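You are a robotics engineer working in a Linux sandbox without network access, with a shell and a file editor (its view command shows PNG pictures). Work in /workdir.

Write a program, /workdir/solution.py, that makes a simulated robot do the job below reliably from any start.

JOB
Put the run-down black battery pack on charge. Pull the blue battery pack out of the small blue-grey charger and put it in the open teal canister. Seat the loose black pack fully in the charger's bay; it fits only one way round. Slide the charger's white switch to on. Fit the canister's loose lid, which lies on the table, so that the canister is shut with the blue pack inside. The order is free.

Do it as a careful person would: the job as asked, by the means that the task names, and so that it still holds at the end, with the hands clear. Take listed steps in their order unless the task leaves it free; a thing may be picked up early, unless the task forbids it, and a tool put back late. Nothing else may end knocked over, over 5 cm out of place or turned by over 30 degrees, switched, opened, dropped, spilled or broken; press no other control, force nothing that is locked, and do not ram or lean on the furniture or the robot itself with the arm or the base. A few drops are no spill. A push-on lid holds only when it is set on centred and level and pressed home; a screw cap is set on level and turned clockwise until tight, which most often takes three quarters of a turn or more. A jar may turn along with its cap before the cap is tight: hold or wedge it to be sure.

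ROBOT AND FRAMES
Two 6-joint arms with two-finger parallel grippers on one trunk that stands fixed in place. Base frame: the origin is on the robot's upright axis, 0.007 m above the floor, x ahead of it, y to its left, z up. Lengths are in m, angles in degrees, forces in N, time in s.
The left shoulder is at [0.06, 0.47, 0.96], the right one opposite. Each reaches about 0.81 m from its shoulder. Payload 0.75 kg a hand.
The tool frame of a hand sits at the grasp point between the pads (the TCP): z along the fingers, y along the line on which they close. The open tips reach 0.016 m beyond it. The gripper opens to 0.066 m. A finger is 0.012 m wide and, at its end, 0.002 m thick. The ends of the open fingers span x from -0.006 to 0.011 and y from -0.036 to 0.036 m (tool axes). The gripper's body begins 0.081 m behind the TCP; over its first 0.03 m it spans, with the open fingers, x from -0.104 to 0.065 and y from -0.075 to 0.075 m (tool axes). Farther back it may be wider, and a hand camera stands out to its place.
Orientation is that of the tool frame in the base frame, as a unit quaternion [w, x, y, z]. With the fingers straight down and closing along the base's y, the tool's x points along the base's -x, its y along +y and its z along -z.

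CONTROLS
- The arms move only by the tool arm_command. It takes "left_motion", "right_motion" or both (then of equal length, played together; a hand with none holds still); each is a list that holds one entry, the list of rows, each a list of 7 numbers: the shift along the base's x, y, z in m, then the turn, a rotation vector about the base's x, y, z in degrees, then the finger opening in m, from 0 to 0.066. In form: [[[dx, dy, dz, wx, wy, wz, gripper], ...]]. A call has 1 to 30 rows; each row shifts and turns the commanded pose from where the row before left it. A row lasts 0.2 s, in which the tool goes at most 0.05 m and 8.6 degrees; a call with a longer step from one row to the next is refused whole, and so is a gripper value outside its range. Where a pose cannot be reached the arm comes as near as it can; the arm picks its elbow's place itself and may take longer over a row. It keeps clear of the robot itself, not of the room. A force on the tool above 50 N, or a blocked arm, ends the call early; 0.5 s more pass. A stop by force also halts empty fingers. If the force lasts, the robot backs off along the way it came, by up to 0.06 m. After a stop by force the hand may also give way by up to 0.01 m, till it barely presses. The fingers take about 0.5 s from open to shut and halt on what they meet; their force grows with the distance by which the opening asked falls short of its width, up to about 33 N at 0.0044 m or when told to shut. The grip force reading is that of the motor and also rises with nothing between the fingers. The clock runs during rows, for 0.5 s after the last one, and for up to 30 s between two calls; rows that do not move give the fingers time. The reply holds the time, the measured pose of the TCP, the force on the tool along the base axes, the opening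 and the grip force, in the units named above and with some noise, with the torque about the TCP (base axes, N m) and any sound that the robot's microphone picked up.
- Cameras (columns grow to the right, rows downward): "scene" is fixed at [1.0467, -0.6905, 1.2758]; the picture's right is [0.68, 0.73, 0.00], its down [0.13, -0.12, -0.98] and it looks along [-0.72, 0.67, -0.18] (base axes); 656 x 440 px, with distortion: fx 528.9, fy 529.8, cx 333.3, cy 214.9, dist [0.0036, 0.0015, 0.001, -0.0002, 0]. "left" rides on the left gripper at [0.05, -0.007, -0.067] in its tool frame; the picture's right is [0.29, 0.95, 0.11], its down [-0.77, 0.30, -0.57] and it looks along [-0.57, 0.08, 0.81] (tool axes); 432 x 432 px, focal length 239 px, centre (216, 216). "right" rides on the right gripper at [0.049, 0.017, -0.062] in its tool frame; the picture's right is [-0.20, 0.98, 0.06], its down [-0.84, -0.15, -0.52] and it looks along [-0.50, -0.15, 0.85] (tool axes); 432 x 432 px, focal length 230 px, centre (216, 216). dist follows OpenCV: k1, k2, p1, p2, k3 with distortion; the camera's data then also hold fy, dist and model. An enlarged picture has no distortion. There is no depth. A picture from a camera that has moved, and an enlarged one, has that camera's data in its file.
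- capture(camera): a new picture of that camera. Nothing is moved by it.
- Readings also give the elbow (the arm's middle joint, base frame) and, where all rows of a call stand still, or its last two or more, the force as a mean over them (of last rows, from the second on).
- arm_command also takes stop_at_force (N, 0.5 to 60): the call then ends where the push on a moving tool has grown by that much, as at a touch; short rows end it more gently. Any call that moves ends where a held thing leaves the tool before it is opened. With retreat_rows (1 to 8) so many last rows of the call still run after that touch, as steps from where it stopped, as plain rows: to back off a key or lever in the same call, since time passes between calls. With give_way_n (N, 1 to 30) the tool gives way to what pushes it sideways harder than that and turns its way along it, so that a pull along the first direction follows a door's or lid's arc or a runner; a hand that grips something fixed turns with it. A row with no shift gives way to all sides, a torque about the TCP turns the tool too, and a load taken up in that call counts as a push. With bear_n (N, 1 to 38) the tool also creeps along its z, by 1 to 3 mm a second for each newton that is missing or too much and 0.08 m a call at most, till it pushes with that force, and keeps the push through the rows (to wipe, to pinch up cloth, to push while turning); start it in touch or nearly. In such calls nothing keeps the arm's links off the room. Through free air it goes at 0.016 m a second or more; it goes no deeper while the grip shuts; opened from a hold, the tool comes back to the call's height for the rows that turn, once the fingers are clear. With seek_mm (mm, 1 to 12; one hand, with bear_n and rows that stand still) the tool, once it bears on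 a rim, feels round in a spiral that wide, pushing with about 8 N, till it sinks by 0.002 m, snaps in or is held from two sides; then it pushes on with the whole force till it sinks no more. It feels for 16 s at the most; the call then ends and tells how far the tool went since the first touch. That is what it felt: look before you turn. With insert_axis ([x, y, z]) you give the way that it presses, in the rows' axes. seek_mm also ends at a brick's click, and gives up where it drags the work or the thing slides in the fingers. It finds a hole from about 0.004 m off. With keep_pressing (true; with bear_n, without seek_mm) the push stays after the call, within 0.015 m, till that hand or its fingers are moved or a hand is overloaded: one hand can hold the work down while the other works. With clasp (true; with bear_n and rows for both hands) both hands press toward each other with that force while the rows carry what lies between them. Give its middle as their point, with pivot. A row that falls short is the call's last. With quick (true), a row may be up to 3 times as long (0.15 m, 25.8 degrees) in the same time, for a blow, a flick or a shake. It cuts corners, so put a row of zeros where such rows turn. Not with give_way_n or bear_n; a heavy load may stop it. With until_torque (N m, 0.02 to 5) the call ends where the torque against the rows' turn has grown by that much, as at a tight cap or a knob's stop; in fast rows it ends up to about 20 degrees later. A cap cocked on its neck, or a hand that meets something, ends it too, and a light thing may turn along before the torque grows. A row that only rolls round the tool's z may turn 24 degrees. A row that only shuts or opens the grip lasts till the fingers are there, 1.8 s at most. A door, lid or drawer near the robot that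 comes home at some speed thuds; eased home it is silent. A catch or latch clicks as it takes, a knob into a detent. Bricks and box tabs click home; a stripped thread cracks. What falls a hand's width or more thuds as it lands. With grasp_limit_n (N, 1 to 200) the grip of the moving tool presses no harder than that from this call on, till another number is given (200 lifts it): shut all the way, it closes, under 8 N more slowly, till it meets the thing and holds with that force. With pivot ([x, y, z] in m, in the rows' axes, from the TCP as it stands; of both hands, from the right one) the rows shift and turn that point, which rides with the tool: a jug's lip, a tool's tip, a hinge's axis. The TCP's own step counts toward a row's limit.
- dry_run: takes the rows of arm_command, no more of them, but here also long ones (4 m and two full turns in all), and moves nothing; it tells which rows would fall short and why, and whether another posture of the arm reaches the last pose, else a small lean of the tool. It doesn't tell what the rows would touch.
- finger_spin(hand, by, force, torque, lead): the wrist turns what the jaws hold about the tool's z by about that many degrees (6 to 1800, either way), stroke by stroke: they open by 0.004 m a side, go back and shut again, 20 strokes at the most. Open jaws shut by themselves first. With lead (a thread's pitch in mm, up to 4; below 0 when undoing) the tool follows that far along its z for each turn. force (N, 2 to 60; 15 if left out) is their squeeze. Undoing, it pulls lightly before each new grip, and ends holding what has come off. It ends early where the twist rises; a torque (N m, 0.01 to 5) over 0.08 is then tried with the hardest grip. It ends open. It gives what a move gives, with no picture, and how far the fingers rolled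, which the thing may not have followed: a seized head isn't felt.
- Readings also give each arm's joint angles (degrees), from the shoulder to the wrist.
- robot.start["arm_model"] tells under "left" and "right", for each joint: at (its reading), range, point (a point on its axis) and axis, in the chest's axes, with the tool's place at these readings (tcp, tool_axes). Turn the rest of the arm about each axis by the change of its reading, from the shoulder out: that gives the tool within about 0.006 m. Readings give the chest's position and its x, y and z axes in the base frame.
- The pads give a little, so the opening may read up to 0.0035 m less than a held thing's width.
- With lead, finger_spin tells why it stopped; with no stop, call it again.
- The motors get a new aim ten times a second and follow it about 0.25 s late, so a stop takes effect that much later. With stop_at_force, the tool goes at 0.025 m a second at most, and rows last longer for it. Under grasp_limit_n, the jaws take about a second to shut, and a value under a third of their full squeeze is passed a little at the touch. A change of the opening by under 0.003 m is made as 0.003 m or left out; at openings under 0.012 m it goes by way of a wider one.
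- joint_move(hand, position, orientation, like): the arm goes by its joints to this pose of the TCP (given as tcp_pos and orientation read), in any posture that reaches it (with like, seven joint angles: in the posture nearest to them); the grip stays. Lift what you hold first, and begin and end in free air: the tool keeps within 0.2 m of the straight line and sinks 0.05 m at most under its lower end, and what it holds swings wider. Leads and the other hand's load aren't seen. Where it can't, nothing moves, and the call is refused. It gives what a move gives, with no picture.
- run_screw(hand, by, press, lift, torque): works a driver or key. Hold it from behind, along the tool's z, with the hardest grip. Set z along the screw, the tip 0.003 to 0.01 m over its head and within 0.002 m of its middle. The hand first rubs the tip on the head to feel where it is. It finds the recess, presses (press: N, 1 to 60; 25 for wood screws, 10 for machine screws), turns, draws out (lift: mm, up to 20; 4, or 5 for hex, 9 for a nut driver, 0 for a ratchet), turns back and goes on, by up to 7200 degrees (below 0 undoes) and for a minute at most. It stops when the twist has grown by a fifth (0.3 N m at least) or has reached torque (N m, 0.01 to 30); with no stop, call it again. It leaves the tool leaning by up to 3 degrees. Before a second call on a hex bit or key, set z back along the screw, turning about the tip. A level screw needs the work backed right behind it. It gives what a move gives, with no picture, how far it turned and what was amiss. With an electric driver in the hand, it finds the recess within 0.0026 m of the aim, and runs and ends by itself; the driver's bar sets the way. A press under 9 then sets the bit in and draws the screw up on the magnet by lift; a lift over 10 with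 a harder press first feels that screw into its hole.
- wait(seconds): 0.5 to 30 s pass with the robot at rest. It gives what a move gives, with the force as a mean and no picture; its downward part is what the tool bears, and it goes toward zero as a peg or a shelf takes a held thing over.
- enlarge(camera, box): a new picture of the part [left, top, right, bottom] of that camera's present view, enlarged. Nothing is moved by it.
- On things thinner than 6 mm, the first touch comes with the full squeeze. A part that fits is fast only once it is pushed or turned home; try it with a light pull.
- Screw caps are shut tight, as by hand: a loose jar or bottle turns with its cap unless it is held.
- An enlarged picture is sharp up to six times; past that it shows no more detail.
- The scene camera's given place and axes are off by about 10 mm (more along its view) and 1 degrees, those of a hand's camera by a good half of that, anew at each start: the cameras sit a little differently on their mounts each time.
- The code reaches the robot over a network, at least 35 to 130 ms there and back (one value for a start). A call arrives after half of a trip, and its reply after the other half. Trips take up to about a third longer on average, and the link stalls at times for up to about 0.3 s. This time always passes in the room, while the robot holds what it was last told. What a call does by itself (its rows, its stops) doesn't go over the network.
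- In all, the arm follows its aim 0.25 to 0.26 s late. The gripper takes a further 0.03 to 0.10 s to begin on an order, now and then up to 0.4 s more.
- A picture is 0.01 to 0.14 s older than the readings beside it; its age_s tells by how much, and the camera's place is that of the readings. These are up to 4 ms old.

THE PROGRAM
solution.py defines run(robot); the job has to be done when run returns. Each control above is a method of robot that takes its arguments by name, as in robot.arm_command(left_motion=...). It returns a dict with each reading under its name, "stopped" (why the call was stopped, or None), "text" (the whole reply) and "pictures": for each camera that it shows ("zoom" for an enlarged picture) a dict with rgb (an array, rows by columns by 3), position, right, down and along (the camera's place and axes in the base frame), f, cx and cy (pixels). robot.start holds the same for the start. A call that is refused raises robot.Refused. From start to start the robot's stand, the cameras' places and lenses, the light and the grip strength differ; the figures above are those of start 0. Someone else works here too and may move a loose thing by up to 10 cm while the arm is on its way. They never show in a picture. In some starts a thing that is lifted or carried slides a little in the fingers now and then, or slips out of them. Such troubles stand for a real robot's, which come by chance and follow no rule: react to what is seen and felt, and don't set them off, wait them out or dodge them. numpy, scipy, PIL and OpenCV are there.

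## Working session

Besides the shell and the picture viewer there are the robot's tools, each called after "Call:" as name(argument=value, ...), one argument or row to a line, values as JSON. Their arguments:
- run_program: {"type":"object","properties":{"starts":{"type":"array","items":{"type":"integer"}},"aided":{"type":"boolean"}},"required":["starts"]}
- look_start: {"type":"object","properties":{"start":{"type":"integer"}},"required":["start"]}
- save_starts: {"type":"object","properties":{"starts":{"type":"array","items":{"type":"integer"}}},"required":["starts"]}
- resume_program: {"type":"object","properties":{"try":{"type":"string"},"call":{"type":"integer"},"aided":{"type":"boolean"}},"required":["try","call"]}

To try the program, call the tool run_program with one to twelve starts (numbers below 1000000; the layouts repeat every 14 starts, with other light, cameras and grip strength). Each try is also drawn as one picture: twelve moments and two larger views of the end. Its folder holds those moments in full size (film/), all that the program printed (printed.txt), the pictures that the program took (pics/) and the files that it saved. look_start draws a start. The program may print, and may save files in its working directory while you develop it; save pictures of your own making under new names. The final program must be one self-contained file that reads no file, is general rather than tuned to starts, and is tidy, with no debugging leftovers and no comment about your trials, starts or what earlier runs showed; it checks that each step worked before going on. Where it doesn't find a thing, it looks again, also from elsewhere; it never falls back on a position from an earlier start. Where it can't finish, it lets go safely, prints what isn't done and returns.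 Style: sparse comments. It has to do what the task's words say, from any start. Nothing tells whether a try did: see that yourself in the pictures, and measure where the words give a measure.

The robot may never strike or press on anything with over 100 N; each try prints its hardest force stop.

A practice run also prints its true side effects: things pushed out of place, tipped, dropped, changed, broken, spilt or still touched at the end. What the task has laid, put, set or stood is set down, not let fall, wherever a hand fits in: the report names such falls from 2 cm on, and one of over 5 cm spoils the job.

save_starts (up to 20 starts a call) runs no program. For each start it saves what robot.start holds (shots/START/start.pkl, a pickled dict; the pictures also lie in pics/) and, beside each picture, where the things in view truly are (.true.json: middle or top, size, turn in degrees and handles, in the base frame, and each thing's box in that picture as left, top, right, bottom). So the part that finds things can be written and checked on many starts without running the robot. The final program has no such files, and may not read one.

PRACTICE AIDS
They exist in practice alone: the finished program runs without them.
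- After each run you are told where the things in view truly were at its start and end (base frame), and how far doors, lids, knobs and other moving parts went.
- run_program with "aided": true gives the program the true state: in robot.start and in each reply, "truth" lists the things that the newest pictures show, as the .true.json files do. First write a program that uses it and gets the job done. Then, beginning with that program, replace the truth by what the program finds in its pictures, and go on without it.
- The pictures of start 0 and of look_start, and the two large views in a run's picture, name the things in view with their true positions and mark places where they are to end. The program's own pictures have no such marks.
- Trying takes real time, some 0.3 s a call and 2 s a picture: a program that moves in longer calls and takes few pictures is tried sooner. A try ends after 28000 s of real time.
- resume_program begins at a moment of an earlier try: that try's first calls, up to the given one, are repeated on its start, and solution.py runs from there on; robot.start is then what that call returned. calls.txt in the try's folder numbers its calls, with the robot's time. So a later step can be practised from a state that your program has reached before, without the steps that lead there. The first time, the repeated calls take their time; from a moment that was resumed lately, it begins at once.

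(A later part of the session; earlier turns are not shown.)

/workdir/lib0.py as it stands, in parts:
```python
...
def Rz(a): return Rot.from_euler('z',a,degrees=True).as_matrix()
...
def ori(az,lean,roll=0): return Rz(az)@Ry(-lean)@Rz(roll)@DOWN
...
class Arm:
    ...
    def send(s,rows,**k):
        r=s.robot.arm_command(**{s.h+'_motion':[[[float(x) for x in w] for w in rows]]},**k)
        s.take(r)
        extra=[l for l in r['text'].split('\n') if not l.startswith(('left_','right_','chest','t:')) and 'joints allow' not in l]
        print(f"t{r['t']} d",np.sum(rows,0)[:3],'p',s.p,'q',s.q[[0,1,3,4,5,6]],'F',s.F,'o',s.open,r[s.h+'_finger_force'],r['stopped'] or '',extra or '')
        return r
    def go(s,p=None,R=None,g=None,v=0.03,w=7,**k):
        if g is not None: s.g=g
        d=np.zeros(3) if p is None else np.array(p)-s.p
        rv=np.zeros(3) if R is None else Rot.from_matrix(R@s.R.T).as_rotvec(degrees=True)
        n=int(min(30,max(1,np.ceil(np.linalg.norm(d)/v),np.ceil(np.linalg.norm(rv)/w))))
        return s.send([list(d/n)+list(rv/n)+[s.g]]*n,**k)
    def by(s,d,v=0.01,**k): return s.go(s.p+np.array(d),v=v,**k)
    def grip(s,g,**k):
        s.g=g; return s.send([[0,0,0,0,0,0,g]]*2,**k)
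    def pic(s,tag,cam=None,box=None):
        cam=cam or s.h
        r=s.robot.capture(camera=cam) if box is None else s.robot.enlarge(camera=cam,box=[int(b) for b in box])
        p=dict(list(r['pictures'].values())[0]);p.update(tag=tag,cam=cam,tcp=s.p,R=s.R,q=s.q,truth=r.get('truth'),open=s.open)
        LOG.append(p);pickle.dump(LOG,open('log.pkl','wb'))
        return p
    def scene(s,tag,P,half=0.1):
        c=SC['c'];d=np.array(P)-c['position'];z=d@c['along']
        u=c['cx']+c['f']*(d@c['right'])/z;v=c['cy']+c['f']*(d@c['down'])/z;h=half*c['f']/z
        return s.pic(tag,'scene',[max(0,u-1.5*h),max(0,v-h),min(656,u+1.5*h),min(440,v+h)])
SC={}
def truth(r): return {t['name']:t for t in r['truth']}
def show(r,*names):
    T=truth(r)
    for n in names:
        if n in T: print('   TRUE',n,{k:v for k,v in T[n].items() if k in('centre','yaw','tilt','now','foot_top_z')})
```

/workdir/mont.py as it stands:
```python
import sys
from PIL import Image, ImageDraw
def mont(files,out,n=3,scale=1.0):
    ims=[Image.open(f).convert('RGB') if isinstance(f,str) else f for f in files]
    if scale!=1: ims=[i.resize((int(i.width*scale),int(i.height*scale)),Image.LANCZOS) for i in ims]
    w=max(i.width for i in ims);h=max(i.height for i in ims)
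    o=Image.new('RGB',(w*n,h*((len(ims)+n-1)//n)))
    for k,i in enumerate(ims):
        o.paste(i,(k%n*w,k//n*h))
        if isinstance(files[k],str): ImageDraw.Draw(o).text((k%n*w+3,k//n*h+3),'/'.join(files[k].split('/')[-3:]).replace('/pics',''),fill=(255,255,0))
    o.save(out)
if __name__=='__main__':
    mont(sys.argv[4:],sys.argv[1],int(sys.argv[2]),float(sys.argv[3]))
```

Call:
run_program(
  starts=[1],
  aided=true,
)

```text
start 1: the program ran to its end; ended at 8 s after 11 calls; force stops 0; side effects: none; picture: runs/006_start1/film.png
truly, at the start (base frame, m): battery charger middle [0.59, -0.219, 0.911], turned -96.0 degrees; blue battery pack middle [0.61, -0.221, 0.941], turned -96.0 degrees; canister middle [0.468, -0.045, 0.96], turned -96.0 degrees; black battery pack middle [0.423, -0.259, 0.907], turned -95.0 degrees; charger bay top [0.61, -0.221, 0.926], turned -96.0 degrees; charger switch middle [0.56, -0.228, 0.929], slid to 0.0 (shut 0.0, open 0.014); wooden word sign middle [0.642, 0.509, 0.943], turned -109.0 degrees
truly, at the end (base frame, m): battery charger middle [0.59, -0.219, 0.911], turned -96.0 degrees; blue battery pack middle [0.61, -0.221, 0.941], turned -96.0 degrees; canister middle [0.468, -0.045, 0.96], turned -96.0 degrees; black battery pack middle [0.423, -0.259, 0.907], turned -95.0 degrees; charger bay top [0.61, -0.221, 0.926], turned -96.0 degrees; charger switch middle [0.56, -0.228, 0.929], slid to 0.0 (shut 0.0, open 0.014); battery charger cord middle [0.553, -0.43, 0.904]; wooden word sign middle [0.642, 0.509, 0.943], turned -109.0 degrees
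truly, parts that move: charger switch slides from 0 (shut) to 14 (open) mm: 0 at the start, 0 to 0 on the way, 0 at the end
t1.6 d [ 0.0985 -0.0905 -0.0643] p [ 0.3514 -0.3239  1.1569] q [ 34.2   7.8  64.2 -15.3 125.6  48.4] F [ 0.8 -0.1  4.8] o 0.0461 0.0  ['right hand out of reach, approached as far as the arm can: row 5 (row 5: joint 5 at its end (1 is at the shoulder); short by 0.009 m and 2.0 degrees)']
t2.4 d [ 0.0086 -0.0061 -0.0069] p [ 0.3594 -0.3305  1.1476] q [ 33.1   9.3  64.7 -16.7 125.6  49.1] F [1.  0.5 4.8] o 0.0461 0.1  
t3.3 d [0.0006 0.0005 0.0024] p [ 0.3596 -0.3305  1.1475] q [ 33.1   9.3  64.7 -16.7 125.6  49.1] F [0.2 1.  4.9] o 0.0461 0.1  ['right hand out of reach, approached as far as the arm can: row 1 (row 1: joint 5 at its end (1 is at the shoulder); short by 0.003 m and 7.0 degrees)']
t6.7 d [0.0004 0.0005 0.0025] p [ 0.3598 -0.3332  1.1446] q [ 32.7   9.5  65.2 -16.6 125.6 138.7] F [-0.1  0.6  2.8] o 0.0461 0.0  
t8.0 d [0 0 0] p [ 0.3599 -0.3333  1.1442] q [ 32.6   9.5  65.3 -16.6 125.6 138.7] F [6.3 3.4 5.9] o 0.0 20.9
```

```bash
cd /workdir; python3 mont.py pics/b.png 2 1 runs/006_start1/pics/*zoom.png $(ls runs/006_start1/pics/*right.png | tail -1)
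```

```text
(no output)
```

View /workdir/pics/b.png

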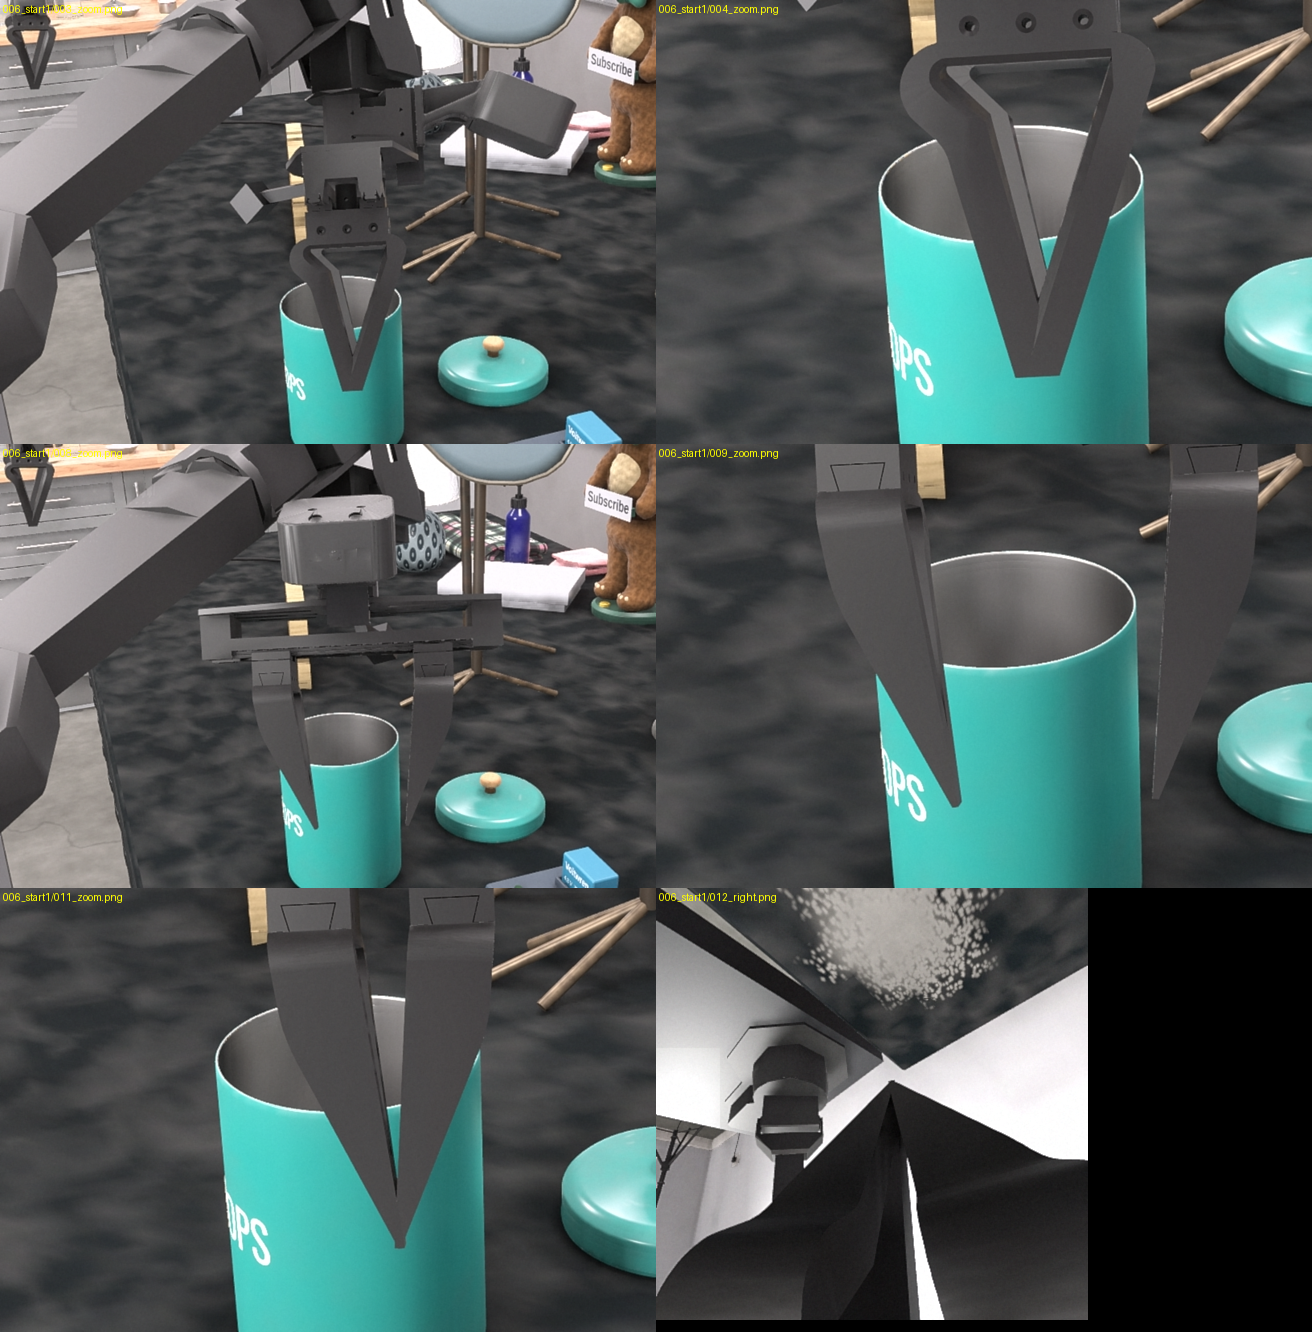

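```bash
cd /workdir
cat > main.py <<'E'
def run(robot):
    SC['c']=robot.start['pictures']['scene']
    T=truth(robot.start)
    b=np.array(T['blue battery pack']['centre']);az=T['blue battery pack']['yaw']+90
    z0=T['battery charger']['foot_top_z'][0]
    o=np.array([b[0],b[1],z0]);ex,ey=Rz(az)[:,0],Rz(az)[:,1];ez=np.array([0,0,1.])
    a=Arm(robot,'left' if b[1]>0 else 'right')
    def sh(): show(a.r,'battery charger','blue battery pack')
    sg=1 if a.h=='right' else -1
    a.go([0.40,b[1],1.13],ori(az,10,90*sg))
    a.go([0.48,b[1],1.08],ori(az,40,180))
    R=ori(az,42,180)
    tip=o+ex*0.027+ez*0.045
    g=tip-R[:,2]*0.016
    a.go(g+[0,0,0.04],R);a.go(g+[0,0,0.04],R);a.pic('ch2')
    a.go(g,R,v=0.01);a.go(g,R,g=0.05);a.go(g,R);a.pic('ch3');a.scene('s3',b,0.06)
    for i in range(5): a.by([0,0,-0.004],v=0.002);sh()
    a.pic('down');a.scene('s3',b,0.06)
    a.grip(0);sh();a.pic('grip')
    for i in range(6):
        piv=a.R[:,2]*0.016
        a.send([list(-ex*0.001)+list(ey*2)+[0]]*2,pivot=list(map(float,piv)));sh();print(a.r[a.h+'_torque'])
    a.scene('s',b,0.06);a.pic('rolled')
    a.by([-0.015,0,0.03],v=0.003);sh()
    a.scene('s',b,0.06)
E
cat lib0.py main.py > solution.py
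cat > pp.sh <<'E'
d=$(ls -d runs/*/ | tail -1); [ -n "$1" ] && d=$(ls -d runs/$1*/)
cut -c1-170 $d/printed.txt | sed "s/TRUE battery charger/C/; s/TRUE blue battery pack/B/; s/.foot_top_z.*//; s/'centre': //; s/ q \[[^]]*\]//" | awk '/^   [CB] /{printf "%s",$0;next}{printf "\n%s",$0}' | tr -s ' '
E
```

```text
(no output)
```

Call:
run_program(
  starts=[15],
  aided=true,
)

```text
start 15: the program ran to its end; ended at 30 s after 29 calls; force stops 0; side effects: spare battery is still touched; picture: runs/007_start15/film.png
truly, at the start (base frame, m): battery charger middle [0.59, -0.219, 0.911], turned -96.0 degrees; blue battery pack middle [0.61, -0.221, 0.941], turned -96.0 degrees; canister middle [0.468, -0.045, 0.96], turned -96.0 degrees; black battery pack middle [0.423, -0.259, 0.907], turned -95.0 degrees; charger bay top [0.61, -0.221, 0.926], turned -96.0 degrees; charger switch middle [0.56, -0.228, 0.929], slid to 0.0 (shut 0.0, open 0.014); wooden word sign middle [0.642, 0.509, 0.943], turned -109.0 degrees; battery charger cord middle [0.553, -0.43, 0.904]
truly, at the end (base frame, m): battery charger middle [0.566, -0.218, 0.911], turned -97.0 degrees; blue battery pack middle [0.586, -0.221, 0.943], turned -98.0 degrees; canister middle [0.468, -0.045, 0.96], turned -96.0 degrees; black battery pack middle [0.423, -0.259, 0.907], turned -95.0 degrees; charger bay top [0.586, -0.221, 0.926], turned -97.0 degrees; charger switch middle [0.537, -0.227, 0.929], slid to 0.0 (shut 0.0, open 0.014); lid middle [0.639, -0.028, 0.914], turned -87.0 degrees; battery charger cord middle [0.543, -0.432, 0.904]; bookend middle [0.834, -0.271, 0.97], turned -101.0 degrees; wooden word sign middle [0.642, 0.509, 0.943], turned -109.0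 degrees; yellow flying pig middle [0.959, -0.001, 0.93], turned -136.0 degrees; pig spring middle [0.959, -0.002, 1.006], turned to -0.0 degrees (shut -25.0, open 25.0); yellow pig body middle [0.958, -0.003, 1.085], turned to 0.0 degrees (shut -22.0, open 22.0)
truly, parts that move: charger switch slides from 0 (shut) to 14 (open) mm: 0 at the start, 0 to 0 on the way, 0 at the end; pig spring turns from -25 (shut) to 25 (open) degrees: -0 at the start, -0 to -0 on the way, -0 at the end; yellow pig body turns from -22 (shut) to 22 (open) degrees: 0 at the start, 0 to 0 on the way, 0 at the end
3]}
   TRUE blue battery pack {'centre': [0.608, -0.22, 0.941], 'yaw': -95.0, 'tilt': 0, 'foot_top_z': [0.926, 0.956]}
[-0.1, -0.41, 0.28]
t22.8 d [-0.002   0.0002  0.    ] p [ 0.6253 -0.2227  0.9387] q [  29.9   36.6   65.6  -25.8   50.9 -133.6] F [-12.8  -9.    3. ] o 0.0418 32.6  
   TRUE battery charger {'centre': [0.588, -0.218, 0.911], 'yaw': -95.0, 'tilt': 0, 'foot_top_z': [0.892, 0.93]}
   TRUE blue battery pack {'centre': [0.608, -0.22, 0.941], 'yaw': -95.0, 'tilt': 0, 'foot_top_z': [0.926, 0.956]}
[-0.17, -0.43, 0.14]
t23.7 d [-0.002   0.0002  0.    ] p [ 0.6235 -0.223   0.9386] q [  29.3   38.2   61.4  -21.6   56.1 -137.4] F [-15.2  -9.6   2.1] o 0.0418 32.7  
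   TRUE battery charger {'centre': [0.586, -0.218, 0.911], 'yaw': -96.0, 'tilt': 0, 'foot_top_z': [0.892, 0.93]}
   TRUE blue battery pack {'centre': [0.605, -0.22, 0.941], 'yaw': -96.0, 'tilt': 0, 'foot_top_z': [0.926, 0.956]}
[-0.27, -0.36, 0.13]
t24.8 d [-0.002   0.0002  0.    ] p [ 0.6225 -0.2234  0.9385] q [  28.6   40.2   56.5  -17.4   61.5 -141.4] F [-16.   -9.8   1.1] o 0.0418 32.4  
   TRUE battery charger {'centre': [0.584, -0.218, 0.911], 'yaw': -96.0, 'tilt': 0, 'foot_top_z': [0.892, 0.931]}
   TRUE blue battery pack {'centre': [0.604, -0.22, 0.941], 'yaw': -96.0, 'tilt': 0, 'foot_top_z': [0.926, 0.956]}
[-0.32, -0.44, 0.27]
t25.8 d [-0.002   0.0002  0.    ] p [ 0.6219 -0.2238  0.9385] q [  27.8   42.7   50.8  -14.1   67.6 -144.3] F [-17.4  -9.6   0.5] o 0.0416 32.4  
   TRUE battery charger {'centre': [0.583, -0.218, 0.911], 'yaw': -96.0, 'tilt': 0, 'foot_top_z': [0.892, 0.931]}
   TRUE blue battery pack {'centre': [0.603, -0.221, 0.941], 'yaw': -97.0, 'tilt': 0, 'foot_top_z': [0.926, 0.956]}
[-0.32, -0.51, 0.22]
t26.8 d [-0.002   0.0002  0.    ] p [ 0.6203 -0.224   0.9389] q [  27.1   46.    43.6  -10.9   74.8 -145.7] F [-19.7 -11.6   0.2] o 0.0419 33.7  ['heard: pop']
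   TRUE battery charger {'centre': [0.581, -0.218, 0.911], 'yaw': -97.0, 'tilt': 0, 'foot_top_z': [0.892, 0.93]}
   TRUE blue battery pack {'centre': [0.601, -0.22, 0.942], 'yaw': -98.0, 'tilt': 2, 'foot_top_z': [0.926, 0.958]}
[-0.09, -0.51, 0.16]
t29.9 d [-0.015  0.     0.03 ] p [ 0.606  -0.2246  0.9387] q [  27.6   44.6   45.8  -10.6   76.8 -145.3] F [28.2 12.8  0.8] o 0.0418 32.7  
   TRUE battery charger {'centre': [0.566, -0.218, 0.911], 'yaw': -97.0, 'tilt': 0, 'foot_top_z': [0.892, 0.93]}
   TRUE blue battery pack {'centre': [0.586, -0.221, 0.943], 'yaw': -98.0, 'tilt': 3, 'foot_top_z': [0.927, 0.958]}
```

```bash
cd /workdir; sh pp.sh | head -16; python3 mont.py pics/b.png 4 0.7 runs/007_start15/pics/*zoom.png $(ls runs/007_start15/pics/*right.png | tail -4)
```

```text
t3.2 d [ 0.0995 0.07 -0.0846] p [ 0.3958 -0.2232 1.133 ] F [1.1 1.8 7.9] o 0.0661 0.0 
t6.6 d [ 0.0842 0.0022 -0.053 ] p [ 0.4844 -0.2161 1.0614] F [12.1 12.7 4.1] o 0.0661 0.1 
t8.3 d [ 0.1418 -0.0066 -0.0725] p [ 0.6201 -0.2281 0.9987] F [-17.4 -8.9 -2.8] o 0.0661 0.0 
t9.1 d [ 0.0061 0.0054 -0.0098] p [ 0.6287 -0.2235 0.9887] F [-18.8 -11.9 -4. ] o 0.0661 0.1 
t10.6 d [-0.0025 0.0008 -0.0398] p [ 0.6281 -0.2215 0.9546] F [1.8 1.2 4.9] o 0.0661 0.0 
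t11.9 d [-0.0019 -0.0012 -0.0057] p [ 0.6263 -0.2217 0.9474] F [4.4 1.9 4.6] o 0.05 0.0 
t12.7 d [-0.0001 -0.001 0.0015] p [ 0.626 -0.2219 0.9469] F [-0.9 -1.1 2.5] o 0.05 0.0 
t14.0 d [ 0. 0. -0.004] p [ 0.6254 -0.2225 0.9449] F [4.3 2.4 5.7] o 0.05 0.1 C {[0.59, -0.219, 0.911], 'yaw': -96.0, 'tilt': 0, B {[0.61, -0.221, 0.941], 'yaw': -96.0, 'tilt': 0, 
t15.2 d [ 0. 0. -0.004] p [ 0.625 -0.2228 0.9428] F [3.2 2.8 6. ] o 0.05 0.0 C {[0.59, -0.219, 0.911], 'yaw': -96.0, 'tilt': 0, B {[0.61, -0.221, 0.941], 'yaw': -96.0, 'tilt': 0, 
t16.4 d [ 0. 0. -0.004] p [ 0.6257 -0.2225 0.9399] F [2.7 1.9 6.5] o 0.05 0.4 C {[0.59, -0.219, 0.911], 'yaw': -96.0, 'tilt': 0, B {[0.61, -0.221, 0.941], 'yaw': -96.0, 'tilt': 0, 
t17.6 d [ 0. 0. -0.004] p [ 0.6264 -0.2224 0.9397] F [2.1 2. 8.9] o 0.05 0.3 C {[0.59, -0.219, 0.911], 'yaw': -96.0, 'tilt': 0, B {[0.61, -0.221, 0.941], 'yaw': -96.0, 'tilt': 0, 
t18.8 d [ 0. 0. -0.004] p [ 0.6267 -0.2222 0.9395] F [ 3.1 2.5 12.1] o 0.0502 0.9 C {[0.59, -0.219, 0.911], 'yaw': -96.0, 'tilt': 0, B {[0.61, -0.221, 0.941], 'yaw': -96.0, 'tilt': 0, 
t20.6 d [0 0 0] p [ 0.6272 -0.2227 0.9395] F [-1.9 -0.8 9.9] o 0.0418 33.2 C {[0.59, -0.218, 0.911], 'yaw': -95.0, 'tilt': 0, B {[0.61, -0.219, 0.941], 'yaw': -95.0, 'tilt': 0, 
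t21.7 d [-0.002 0.0002 0. ] p [ 0.6257 -0.2227 0.9391] F [-12.3 -8. 3.1] o 0.0418 33.4 C {[0.588, -0.218, 0.911], 'yaw': -95.0, 'tilt': 0, B {[0.608, -0.22, 0.941], 'yaw': -95.0, 'tilt': 0, 
[-0.1, -0.41, 0.28]
```

View /workdir/pics/b.png

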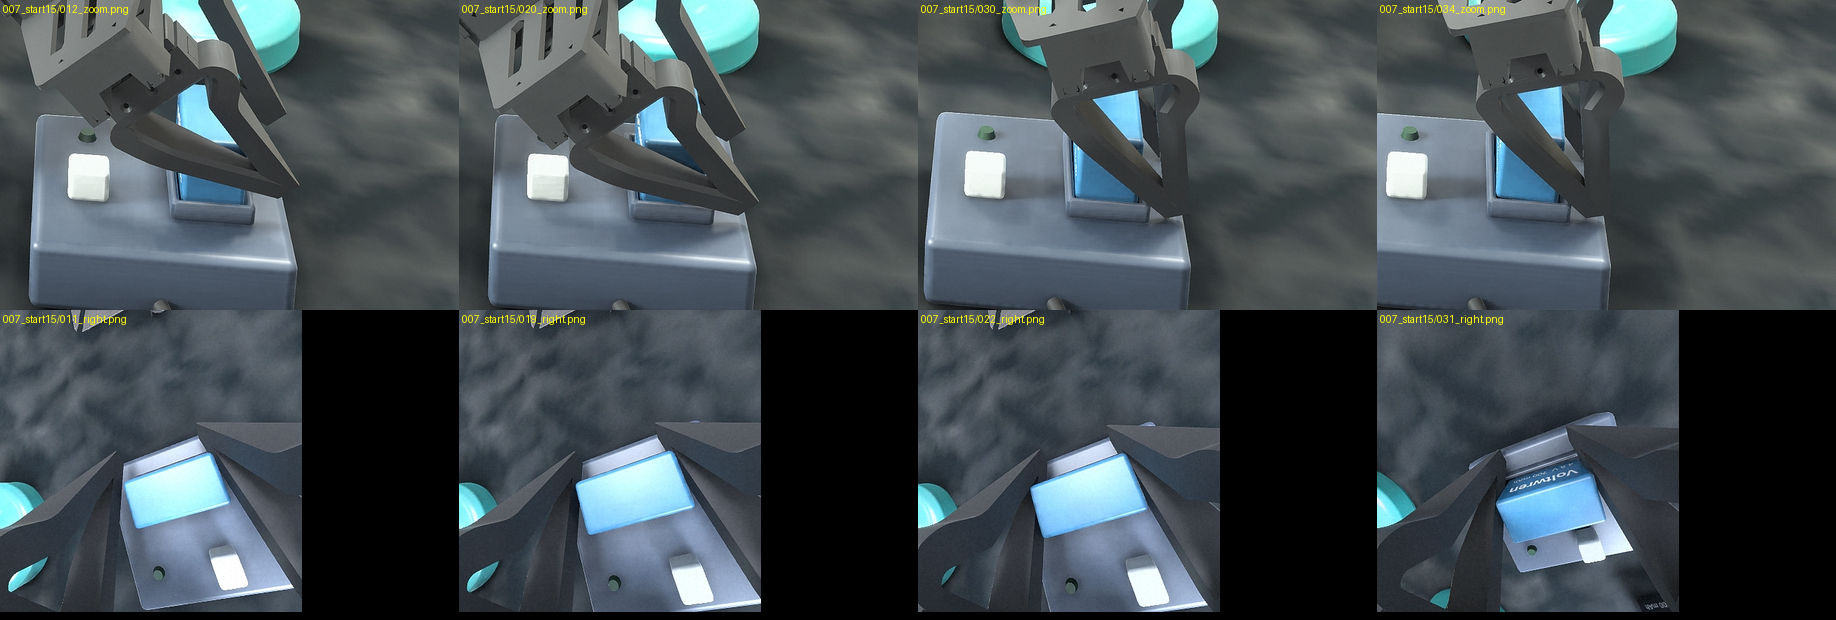

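```bash
cd /workdir; cat > main.py <<'E'
def run(robot):
    SC['c']=robot.start['pictures']['scene']
    T=truth(robot.start)
    b=np.array(T['blue battery pack']['centre']);az=T['blue battery pack']['yaw']+90
    k=np.array(T['black battery pack']['centre']);cn=np.array(T['canister']['centre'])
    a=Arm(robot,'left' if b[1]>0 else 'right')
    D=[];cp=a.p.copy();cR=a.R.copy()
    old=a.send
    def send(rows,**kw):
        nonlocal cp,cR
        for w in rows:
            cp=cp+w[:3];cR=Rot.from_rotvec(w[3:6],degrees=True).as_matrix()@cR
        r=old(rows,**kw)
        D.append(dict(cp=cp,cR=cR,p=a.p,R=a.R,q=a.q,F=a.F,T=np.array(r[a.h+'_torque']),text=r['text']))
        return r
    a.send=send
    sg=1 if a.h=='right' else -1
    rng=np.random.default_rng(0)
    a.go([0.38,b[1],1.17],ori(az,15,90*sg))
    a.go([0.40,b[1],1.17],ori(az,35,180));a.go([0.40,b[1],1.17],ori(az,35,180));a.pic('survey')
    a.go([0.50,b[1]+0.05*(sg<0),1.15],ori(az,45,180));a.pic('survey')
    a.go(k+[0,0,0.12],ori(az,35,180));a.pic('black')
    a.go(k+[0,0,0.06],ori(az,20,180));a.pic('black')
    a.go(b+[-0.06,0,0.08],ori(az,45,180));a.pic('ch')
    P=b+[-0.025,0,0.06]
    for i in range(70):
        s=0.012 if i%5==0 else 0.004
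        if i%10==0: R=ori(az+rng.uniform(-5,5),rng.uniform(42,52),180)
        a.go(P+rng.uniform(-s,s,3),R)
        if i%4==0: a.pic('ch')
    pickle.dump(dict(D=D,model=robot.start['arm_model'][a.h],h=a.h),open('arm.pkl','wb'))
E
cat lib0.py main.py > solution.py; echo 'import builtins; print=lambda *a,**k:None' >> solution.py
```

```text
(no output)
```

Call:
run_program(
  starts=[0,2,4],
  aided=true,
)

```text
start 0: the program ran to its end; ended at 78 s after 100 calls; force stops 0; side effects: none; picture: runs/008_start0/film.png
truly, at the start (base frame, m): battery charger middle [0.597, 0.165, 0.912], turned -95.0 degrees; blue battery pack middle [0.617, 0.164, 0.941], turned -95.0 degrees; canister middle [0.471, 0.337, 0.96], turned -95.0 degrees; black battery pack middle [0.389, 0.108, 0.908], turned -112.0 degrees; charger bay top [0.617, 0.164, 0.927], turned -95.0 degrees; charger switch middle [0.568, 0.156, 0.93], slid to 0.0 (shut 0.0, open 0.014)
truly, at the end (base frame, m): battery charger middle [0.597, 0.165, 0.912], turned -95.0 degrees; blue battery pack middle [0.617, 0.164, 0.941], turned -95.0 degrees; canister middle [0.471, 0.337, 0.96], turned -95.0 degrees; black battery pack middle [0.389, 0.108, 0.908], turned -112.0 degrees; charger bay top [0.617, 0.164, 0.927], turned -95.0 degrees; charger switch middle [0.568, 0.156, 0.93], slid to 0.0 (shut 0.0, open 0.014); lid middle [0.653, 0.352, 0.915], turned -110.0 degrees; pen pot middle [0.775, 0.274, 0.946], turned 83.0 degrees; battery charger cord middle [0.565, -0.046, 0.905]; succulent middle [0.734, -0.016, 0.948], turned 112.0 degrees; battery charger plug middle [0.619, -0.158, 0.933], turned -95.0 degrees
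truly, parts that move: charger switch slides from 0 (shut) to 14 (open) mm: 0 at the start, 0 to 0 on the way, 0 at the end

start 2: the program ran to its end; ended at 75 s after 100 calls; force stops 0; side effects: none; picture: runs/008_start2/film.png
truly, at the start (base frame, m): battery charger middle [0.574, -0.164, 0.916], turned -90.0 degrees; blue battery pack middle [0.594, -0.164, 0.945], turned -90.0 degrees; canister middle [0.433, -0.004, 0.964], turned -90.0 degrees; black battery pack middle [0.38, -0.26, 0.912], turned -107.0 degrees; charger bay top [0.594, -0.164, 0.931], turned -90.0 degrees; charger switch middle [0.546, -0.176, 0.934], slid to 0.0 (shut 0.0, open 0.014); wooden word sign middle [0.642, 0.596, 0.943], turned -68.0 degrees; battery charger cord middle [0.561, -0.378, 0.909]
truly, at the end (base frame, m): battery charger middle [0.574, -0.164, 0.916], turned -90.0 degrees; blue battery pack middle [0.594, -0.164, 0.945], turned -90.0 degrees; canister middle [0.433, -0.004, 0.964], turned -90.0 degrees; black battery pack middle [0.38, -0.26, 0.912], turned -107.0 degrees; charger bay top [0.594, -0.164, 0.931], turned -90.0 degrees; charger switch middle [0.546, -0.176, 0.934], slid to 0.0 (shut 0.0, open 0.014); battery charger cord middle [0.561, -0.378, 0.909]; lid middle [0.575, 0.049, 0.919], turned -33.0 degrees; cactus middle [0.813, -0.252, 0.978], turned 6.0 degrees; bookend middle [0.767, 0.005, 0.976], turned -143.0 degrees; battery charger plug middle [0.625, -0.484, 0.937], turned -90.0 degrees; wooden word sign middle [0.642, 0.596, 0.943], turned -68.0 degrees
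truly, parts that move: charger switch slides from 0 (shut) to 14 (open) mm: 0 at the start, 0 to 0 on the way, 0 at the end

start 4: the program ran to its end; ended at 68 s after 100 calls; force stops 0; side effects: none; picture: runs/008_start4/film.png
truly, at the start (base frame, m): battery charger middle [0.611, -0.273, 0.918], turned -95.0 degrees; blue battery pack middle [0.631, -0.274, 0.947], turned -95.0 degrees; canister middle [0.485, -0.101, 0.966], turned -95.0 degrees; black battery pack middle [0.44, -0.34, 0.914], turned -110.0 degrees; charger bay top [0.631, -0.274, 0.933], turned -95.0 degrees; charger switch middle [0.582, -0.282, 0.936], slid to 0.0 (shut 0.0, open 0.014)
truly, at the end (base frame, m): battery charger middle [0.611, -0.273, 0.918], turned -95.0 degrees; blue battery pack middle [0.631, -0.274, 0.947], turned -95.0 degrees; canister middle [0.485, -0.101, 0.966], turned -95.0 degrees; black battery pack middle [0.44, -0.34, 0.914], turned -110.0 degrees; charger bay top [0.631, -0.274, 0.933], turned -95.0 degrees; charger switch middle [0.582, -0.282, 0.936], slid to 0.0 (shut 0.0, open 0.014); lid middle [0.673, -0.112, 0.921], turned -149.0 degrees; cactus middle [0.825, -0.243, 0.978], turned 48.0 degrees; battery charger cord middle [0.58, -0.485, 0.911]; bookend middle [0.778, -0.463, 0.984], turned 149.0 degrees; pen pot middle [0.82, -0.089, 0.945], turned 67.0 degrees
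truly, parts that move: charger switch slides from 0 (shut) to 14 (open) mm: 0 at the start, 0 to 0 on the way, 0 at the end
```

```bash
cd /workdir; cat > kin.py <<'E'
import numpy as np
from scipy.spatial.transform import Rotation as Rot
def expm(v):
    return Rot.from_rotvec(v).as_matrix()
class Chain:
    def __init__(s,m,chest=(0,0,0.96)):
        s.idx=[i for i,r in enumerate(m['range']) if r[1]>r[0]]
        s.at=np.radians(np.array(m['at'])[s.idx]);s.pt=np.array(m['point'])[s.idx]+chest;s.ax=np.array(m['axis'])[s.idx];s.ax/=np.linalg.norm(s.ax,axis=1)[:,None]
        s.tcp=np.array(m['tcp'])+chest;s.R0=Rot.from_matrix(np.array(m['tool_axes']).T).as_matrix()
    def fk(s,q):
        R=np.eye(3);t=np.zeros(3);A=[];P=[]
        for a,p,d in zip(s.ax,s.pt,q-s.at):
            A.append(R@a);P.append(R@p+t);E=expm(a*d);t=t+R@(p-E@p);R=R@E
        x=R@s.tcp+t;A=np.array(A)
        return x,R@s.R0,np.vstack([np.cross(A,x-np.array(P)).T,A.T])
    def ik(s,p,R,q):
        q=q.copy()
        for i in range(20):
            x,Q,J=s.fk(q);e=np.r_[p-x,Rot.from_matrix(R@Q.T).as_rotvec()]
            q+=np.linalg.solve(J.T@J+1e-8*np.eye(6),J.T@e)
        return q
E
cat > an1.py <<'E'
import pickle,numpy as np,sys
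from kin import *
import matplotlib
E
python3 -c "import matplotlib" ; cat > an1.py <<'E'
import pickle,numpy as np,sys
from kin import *
np.set_printoptions(precision=2,suppress=True,linewidth=200)
for s in [0,2,4]:
    A=pickle.load(open(f'runs/008_start{s}/arm.pkl','rb'));C=Chain(A['model'])
    E=[];TA=[];Q=[];fe=[]
    for d in A['D']:
        q=np.radians(d['q'][C.idx]);x,R,J=C.fk(q);fe.append(x-d['p'])
        q=C.ik(d['p'],d['R'],q)
        qc=C.ik(d['cp'],d['cR'],q)
        E.append(np.degrees(qc-q));TA.append(-J.T@np.r_[d['F'],d['T']]);Q.append(np.degrees(q))
    E,TA,Q=map(np.array,(E,TA,Q));dQ=np.diff(Q,axis=0,prepend=Q[:1])
    print(s,'fk err mm',np.abs(fe).max(0)*1e3,'reach',sum('out of reach' in d['text'] for d in A['D']))
    for j in range(6):
        k,c=np.polyfit(E[8:,j],TA[8:,j],1);res=TA[8:,j]-k*E[8:,j]-c
        up=dQ[8:,j]>0.25;dn=dQ[8:,j]<-0.25
        print(' j',j,'kp/deg %.3f c %.2f res %.3f'%(k,c,res.std()),'lag up %.2f+-%.2f dn %.2f+-%.2f'%(E[8:][up,j].mean(),E[8:][up,j].std(),E[8:][dn,j].mean(),E[8:][dn,j].std()),'tau up %.2f dn %.2f'%(TA[8:][up,j].mean(),TA[8:][dn,j].mean()),up.sum(),dn.sum())
    if s==0:
        for i in list(range(0,24)): print(dQ[i],E[i],TA[i])
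E
python3 an1.py
```

```text
0 fk err mm [0.54 0.75 1.17] reach 0
 j 0 kp/deg 1.737 c -0.02 res 1.264 lag up 0.14+-0.09 dn -0.28+-0.12 tau up 0.25 dn -0.69 14 17
 j 1 kp/deg 0.783 c -0.08 res 1.994 lag up -0.08+-0.20 dn -2.46+-0.15 tau up -0.93 dn -1.91 10 12
 j 2 kp/deg 6.076 c -3.47 res 2.633 lag up 1.01+-0.33 dn 0.01+-0.41 tau up 4.58 dn -4.90 26 24
 j 3 kp/deg -0.163 c -0.21 res 0.433 lag up -0.60+-0.37 dn -1.18+-0.53 tau up -0.34 dn 0.26 25 26
 j 4 kp/deg -2.448 c -4.85 res 2.559 lag up -1.90+-0.28 dn -2.24+-0.29 tau up -1.22 dn 1.94 25 25
 j 5 kp/deg -0.035 c 0.03 res 0.052 lag up 1.47+-0.54 dn 0.97+-0.36 tau up -0.04 dn 0.03 27 29
[0. 0. 0. 0. 0. 0.] [ 0.52 -0.22  0.73 -1.24 -1.76  0.42] [ 0.31 -3.16 -6.46 -0.32 -4.76 -0.03]
[  4.4   -7.48  18.52 -14.54 -23.8  -84.02] [-0.29 -2.65  2.01 -0.06 -2.49  0.19] [-1.95  1.05  6.14  0.27  4.65 -0.03]
[ 0.02 -2.48  1.52 -0.94 -0.91 -0.08] [ 0.16 -2.68  2.15 -0.73 -2.35  1.11] [-1.39  0.88  6.08  0.51  4.55 -0.02]
[-13.55  -0.4    8.01  -1.84 -20.69  -5.62] [ 0.05 -1.25  1.53 -0.59 -2.48  0.81] [-0.78  1.93  4.56  0.44  2.55 -0.07]
[19.85  5.43 11.22 -5.81  1.21 24.87] [ 0.52  0.33  0.95 -0.96 -1.62  1.52] [ 0.71  2.03  1.53  0.45  0.34 -0.05]
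[-4.08  8.46 -2.69 15.08  2.44 -9.43] [-0.15  0.33 -0.04  0.15 -1.88  0.49] [ 0.28 -2.06 -6.2  -0.67 -3.43  0.02]
[-15.18   4.35  -8.34 -15.15 -17.83  -4.74] [ 0.09 -0.16  0.41 -1.49 -2.5   1.59] [ 1.79 -0.9  -5.3  -0.58 -3.74 -0.09]
[-0.07  5.55 -7.14 -1.43  1.    0.68] [-0.07 -0.09  0.28 -1.19 -2.09  1.59] [ 1.71 -1.86 -6.04 -0.78 -3.81 -0.07]
[-2.39  1.31 -1.01  1.16 -0.82 -2.01] [-0.01 -0.36  0.61 -0.84 -2.42  1.42] [ 1.93 -1.43 -6.   -0.48 -4.3   0.01]
[-0.01  0.05  0.72  0.19 -0.76 -0.07] [ 0.03 -1.53  1.51 -0.97 -2.36  1.66] [-1.96  1.81  4.51  0.44  2.66  0.08]
[ 0.26 -0.43  3.04 -1.3  -1.08  2.13] [ 0.17 -2.66  1.2  -0.94 -2.2   1.41] [-1.25 -0.43  5.37  0.52  3.79 -0.01]
[ 0.15 -0.01 -2.6   1.07  1.52 -1.61] [ 0.25 -2.23 -0.26 -0.57 -1.71  0.93] [ 0.42 -5.07 -4.09 -0.57 -1.12  0.06]
[ 0.37  0.04 -1.35  0.1   0.39  0.14] [ 0.23 -1.65  0.2  -1.05 -2.07  1.34] [ 1.34 -3.7  -4.83 -0.65 -2.2  -0.02]
[ 0.23 -0.11  1.02 -0.95 -0.34  0.9 ] [ 0.15 -2.18  0.97 -0.74 -2.09  1.15] [-1.25  0.06  5.29  0.48  3.97 -0.04]
[-0.32 -0.01  0.81  0.09 -0.71 -0.07] [-0.34 -2.27  0.69 -0.06 -1.95  0.27] [-2.79 -0.24  5.27  0.2   3.96 -0.07]
[-1.17  0.02 -0.18  1.84  0.18 -2.32] [-0.13 -2.3  -0.   -0.6  -1.81  0.75] [-0.63 -5.03 -3.97 -0.82 -0.91 -0.01]
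[ 0.23  0.09 -0.83 -0.37  0.3   0.28] [ 0.28 -2.52  0.76 -1.54 -2.19  1.96] [ 0.48 -4.4  -3.75 -0.69 -1.16 -0.07]
[ 0.42 -2.16  5.47 -4.92 -8.42  2.47] [ 0.09 -2.62  1.6  -1.52 -2.85  1.68] [-1.29 -0.95  4.84  0.42  3.37 -0.04]
[-0.58 -0.91  2.42 -0.16 -2.27 -0.62] [-0.37 -2.45  1.14 -0.72 -2.14  1.  ] [-2.82 -0.87  4.9   0.36  3.39  0.06]
[ 0.03 -0.01 -0.04  0.92  1.3  -0.6 ] [-0.14 -2.19  0.26 -1.22 -1.97  1.48] [ 0.03 -5.2  -3.99 -0.55 -0.88  0.04]
[ 0.01 -0.07 -0.59 -0.22  0.25  0.02] [ 0.14 -2.26  0.19 -1.43 -1.88  1.87] [ 0.89 -4.97 -4.19 -0.49 -1.2   0.02]
[ 0.14  0.02  0.02 -0.8  -0.32  1.12] [ 0.16 -2.48  1.54 -1.97 -2.56  2.47] [-1.32 -0.16  5.12  0.46  3.16 -0.07]
[-0.77 -0.01  0.87 -0.33 -1.81  0.14] [-0.38 -1.63  0.88 -0.76 -2.2   0.91] [-1.49  0.36  4.27  0.31  2.48 -0.06]
[ 0.4   0.04 -0.81  1.01  1.6  -0.83] [ 0.08 -0.63 -0.25 -0.84 -1.71  0.86] [ 1.3  -2.22 -4.85 -0.41 -2.41  0.07]
2 fk err mm [0.59 1.   0.94] reach 0
 j 0 kp/deg 1.873 c -0.09 res 1.787 lag up 0.06+-0.06 dn -0.32+-0.07 tau up -0.07 dn -0.73 20 22
 j 1 kp/deg 0.734 c 0.27 res 1.744 lag up 0.06+-0.11 dn -2.42+-0.15 tau up -0.47 dn -0.69 14 11
 j 2 kp/deg 6.761 c -5.77 res 1.740 lag up 1.36+-0.18 dn 0.26+-0.31 tau up 4.22 dn -4.57 24 18
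 j 3 kp/deg -0.326 c -0.46 res 0.521 lag up -1.05+-0.50 dn -1.54+-0.41 tau up -0.23 dn 0.13 21 25
 j 4 kp/deg -3.242 c -7.03 res 2.482 lag up -2.10+-0.31 dn -2.43+-0.31 tau up -0.78 dn 1.61 18 25
 j 5 kp/deg -0.034 c 0.04 res 0.048 lag up 1.70+-0.36 dn 1.33+-0.42 tau up -0.04 dn 0.02 29 29
4 fk err mm [0.67 0.71 1.24] reach 0
 j 0 kp/deg 1.716 c -0.01 res 1.236 lag up 0.14+-0.08 dn -0.22+-0.07 tau up 0.43 dn -0.30 20 20
 j 1 kp/deg 0.907 c -0.08 res 1.642 lag up 0.27+-0.12 dn -1.89+-0.15 tau up -0.42 dn -1.31 11 9
 j 2 kp/deg 6.905 c -0.11 res 1.819 lag up 0.46+-0.27 dn -0.53+-0.25 tau up 3.88 dn -4.72 23 20
 j 3 kp/deg -0.239 c -0.38 res 0.446 lag up -1.20+-0.47 dn -1.60+-0.40 tau up -0.24 dn 0.21 26 25
 j 4 kp/deg -1.849 c -2.90 res 2.174 lag up -1.52+-0.29 dn -1.76+-0.21 tau up -1.41 dn 0.99 20 22
 j 5 kp/deg -0.016 c 0.03 res 0.053 lag up 1.59+-0.41 dn 1.22+-0.45 tau up -0.03 dn 0.03 28 29Traceback (most recent call last):
  File "<string>", line 1, in <module>
    import matplotlib
ModuleNotFoundError: No module named 'matplotlib'
```

```bash
cd /workdir; cat > an1.py <<'E'
import pickle,numpy as np,sys
from kin import *
np.set_printoptions(precision=2,suppress=True,linewidth=200)
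for s in [0,2,4]:
    A=pickle.load(open(f'runs/008_start{s}/arm.pkl','rb'));C=Chain(A['model'])
    E=[];Q=[];JJ=[];W=[]
    for d in A['D']:
        q=np.radians(d['q'][C.idx]);x,R,J=C.fk(q)
        q=C.ik(d['p'],d['R'],q)
        qc=C.ik(d['cp'],d['cR'],q)
        E.append(np.degrees(qc-q));Q.append(np.degrees(q));JJ.append(J);W.append(Rot.from_matrix(d['cR']@d['R'].T).as_rotvec(degrees=True))
    E,Q=map(np.array,(E,Q));dQ=np.diff(Q,axis=0,prepend=Q[:1])
    h=np.array([.19,1.2,.52,.25,.15,.2])
    X=(E-h*np.sign(dQ));X[np.abs(dQ)<0.2]=np.nan
    print(s)
    for j in [2,3,4]: print(' '.join('%.1f'%v if v==v else '.' for v in X[8:50,j]))
    Y=X[8:]-np.nanmean(X[8:],0)
    print(np.array([[np.nanmean(Y[:,i]*Y[:,j])/np.nanstd(Y[:,i])/np.nanstd(Y[:,j]) for i in range(6)] for j in [2,3]]))
E
python3 an1.py; python3 mont.py pics/b.png 5 0.85 $(for s in 0 2 4; do ls runs/008_start$s/pics/*.png | tail -n +4 | head -5; done)
```

```text
0
1.1 1.0 0.7 0.3 0.7 0.5 0.2 . 1.3 1.1 0.6 . 0.7 . 0.4 0.3 . . -0.1 -0.2 -0.3 0.0 0.3 0.3 . 0.9 . . 0.4 0.7 0.7 0.4 0.2 -0.0 0.7 0.3 0.3 . 0.4 0.5 0.9 .
-1.1 . -0.7 -0.8 . -0.5 . -0.9 -1.3 -1.3 . -1.5 -1.2 -1.7 -0.5 -1.1 -1.8 -1.5 -0.8 -0.5 -0.6 -0.8 . -1.0 . -1.5 -0.8 -0.5 -0.8 -1.3 -2.3 -1.4 -1.2 . -1.4 -0.9 . . -1.2 0.1 -1.2 -1.1
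-2.3 -2.2 -2.1 -1.9 -2.2 -1.9 -1.8 . -2.3 -2.7 -2.0 -2.1 -2.0 -2.4 -2.1 -1.9 -2.1 . . -1.5 -1.6 . . . -1.6 . -2.0 -2.4 . -2.4 -1.8 -2.1 -1.8 . -2.1 -2.0 -1.7 -1.5 . -2.1 -2.0 .
[[ 0.36 -0.86  1.   -0.37 -0.79  0.49]
 [-0.52  0.39 -0.37  1.    0.06 -0.97]]
2
0.4 1.1 1.2 0.7 0.8 . . 0.6 . 1.0 0.6 1.0 . 0.8 0.8 0.9 0.7 0.9 . . 1.2 1.1 . 1.0 . . 0.7 . 0.7 0.8 0.7 1.2 0.9 1.0 0.7 0.8 . . 0.7 0.3 0.4 .
-1.0 -1.4 -0.9 -0.8 -1.2 . -1.4 . . -1.5 . . . -1.6 . -1.7 -1.2 -1.3 -1.0 -1.7 -1.7 -1.2 -1.6 -1.7 -0.9 -1.0 -1.7 -1.3 -1.3 -1.9 -1.9 -2.0 -2.3 . -1.8 -2.0 -2.0 -1.5 . -0.8 . .
-2.1 -2.5 -2.9 -2.6 -2.4 -2.7 . -1.9 . -2.6 -1.6 -1.9 -2.1 -2.0 -2.4 -2.3 . . . . -2.4 . . . . -2.3 -2.3 . -2.2 . -2.1 -2.4 -2.3 . -1.7 . -2.2 -2.0 . -1.7 -2.1 .
[[-0.16 -0.38  1.   -0.37 -0.89  0.45]
 [-0.39  0.1  -0.37  1.    0.01 -0.96]]
4
0.0 0.2 -0.1 . . . . 0.1 . 0.1 -0.0 0.2 . 0.1 -0.3 0.7 -0.1 -0.1 . . . 0.2 . 0.1 . -0.3 . . -0.0 0.0 -0.1 -0.0 . . -0.0 -0.3 . -0.4 . 0.1 -0.1 .
. -0.9 -0.9 -0.6 -1.1 . -1.0 -1.1 -1.5 -2.0 -1.7 . -2.0 -1.7 -0.9 -1.5 . -1.3 -1.9 -1.7 -1.5 . -1.7 -1.9 . -1.0 -1.4 -1.5 . -1.8 -1.8 -1.9 -2.2 -2.6 -2.3 -2.3 -2.1 -1.3 -2.0 -1.4 -1.2 .
-1.6 -1.8 -1.6 -1.6 -1.7 -2.4 -1.9 -1.9 . -1.7 -1.5 -1.7 -1.9 -1.7 . . . . . . -1.7 . -1.2 -1.7 -2.0 -1.5 -1.5 . -1.6 -1.6 -1.5 -1.4 . . -1.3 -1.2 -1.1 . -1.2 -1.5 -1.5 .
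[[-0.08 -0.24  1.   -0.17 -0.49  0.11]
 [-0.26 -0.11 -0.17  1.   -0.28 -0.99]]
```

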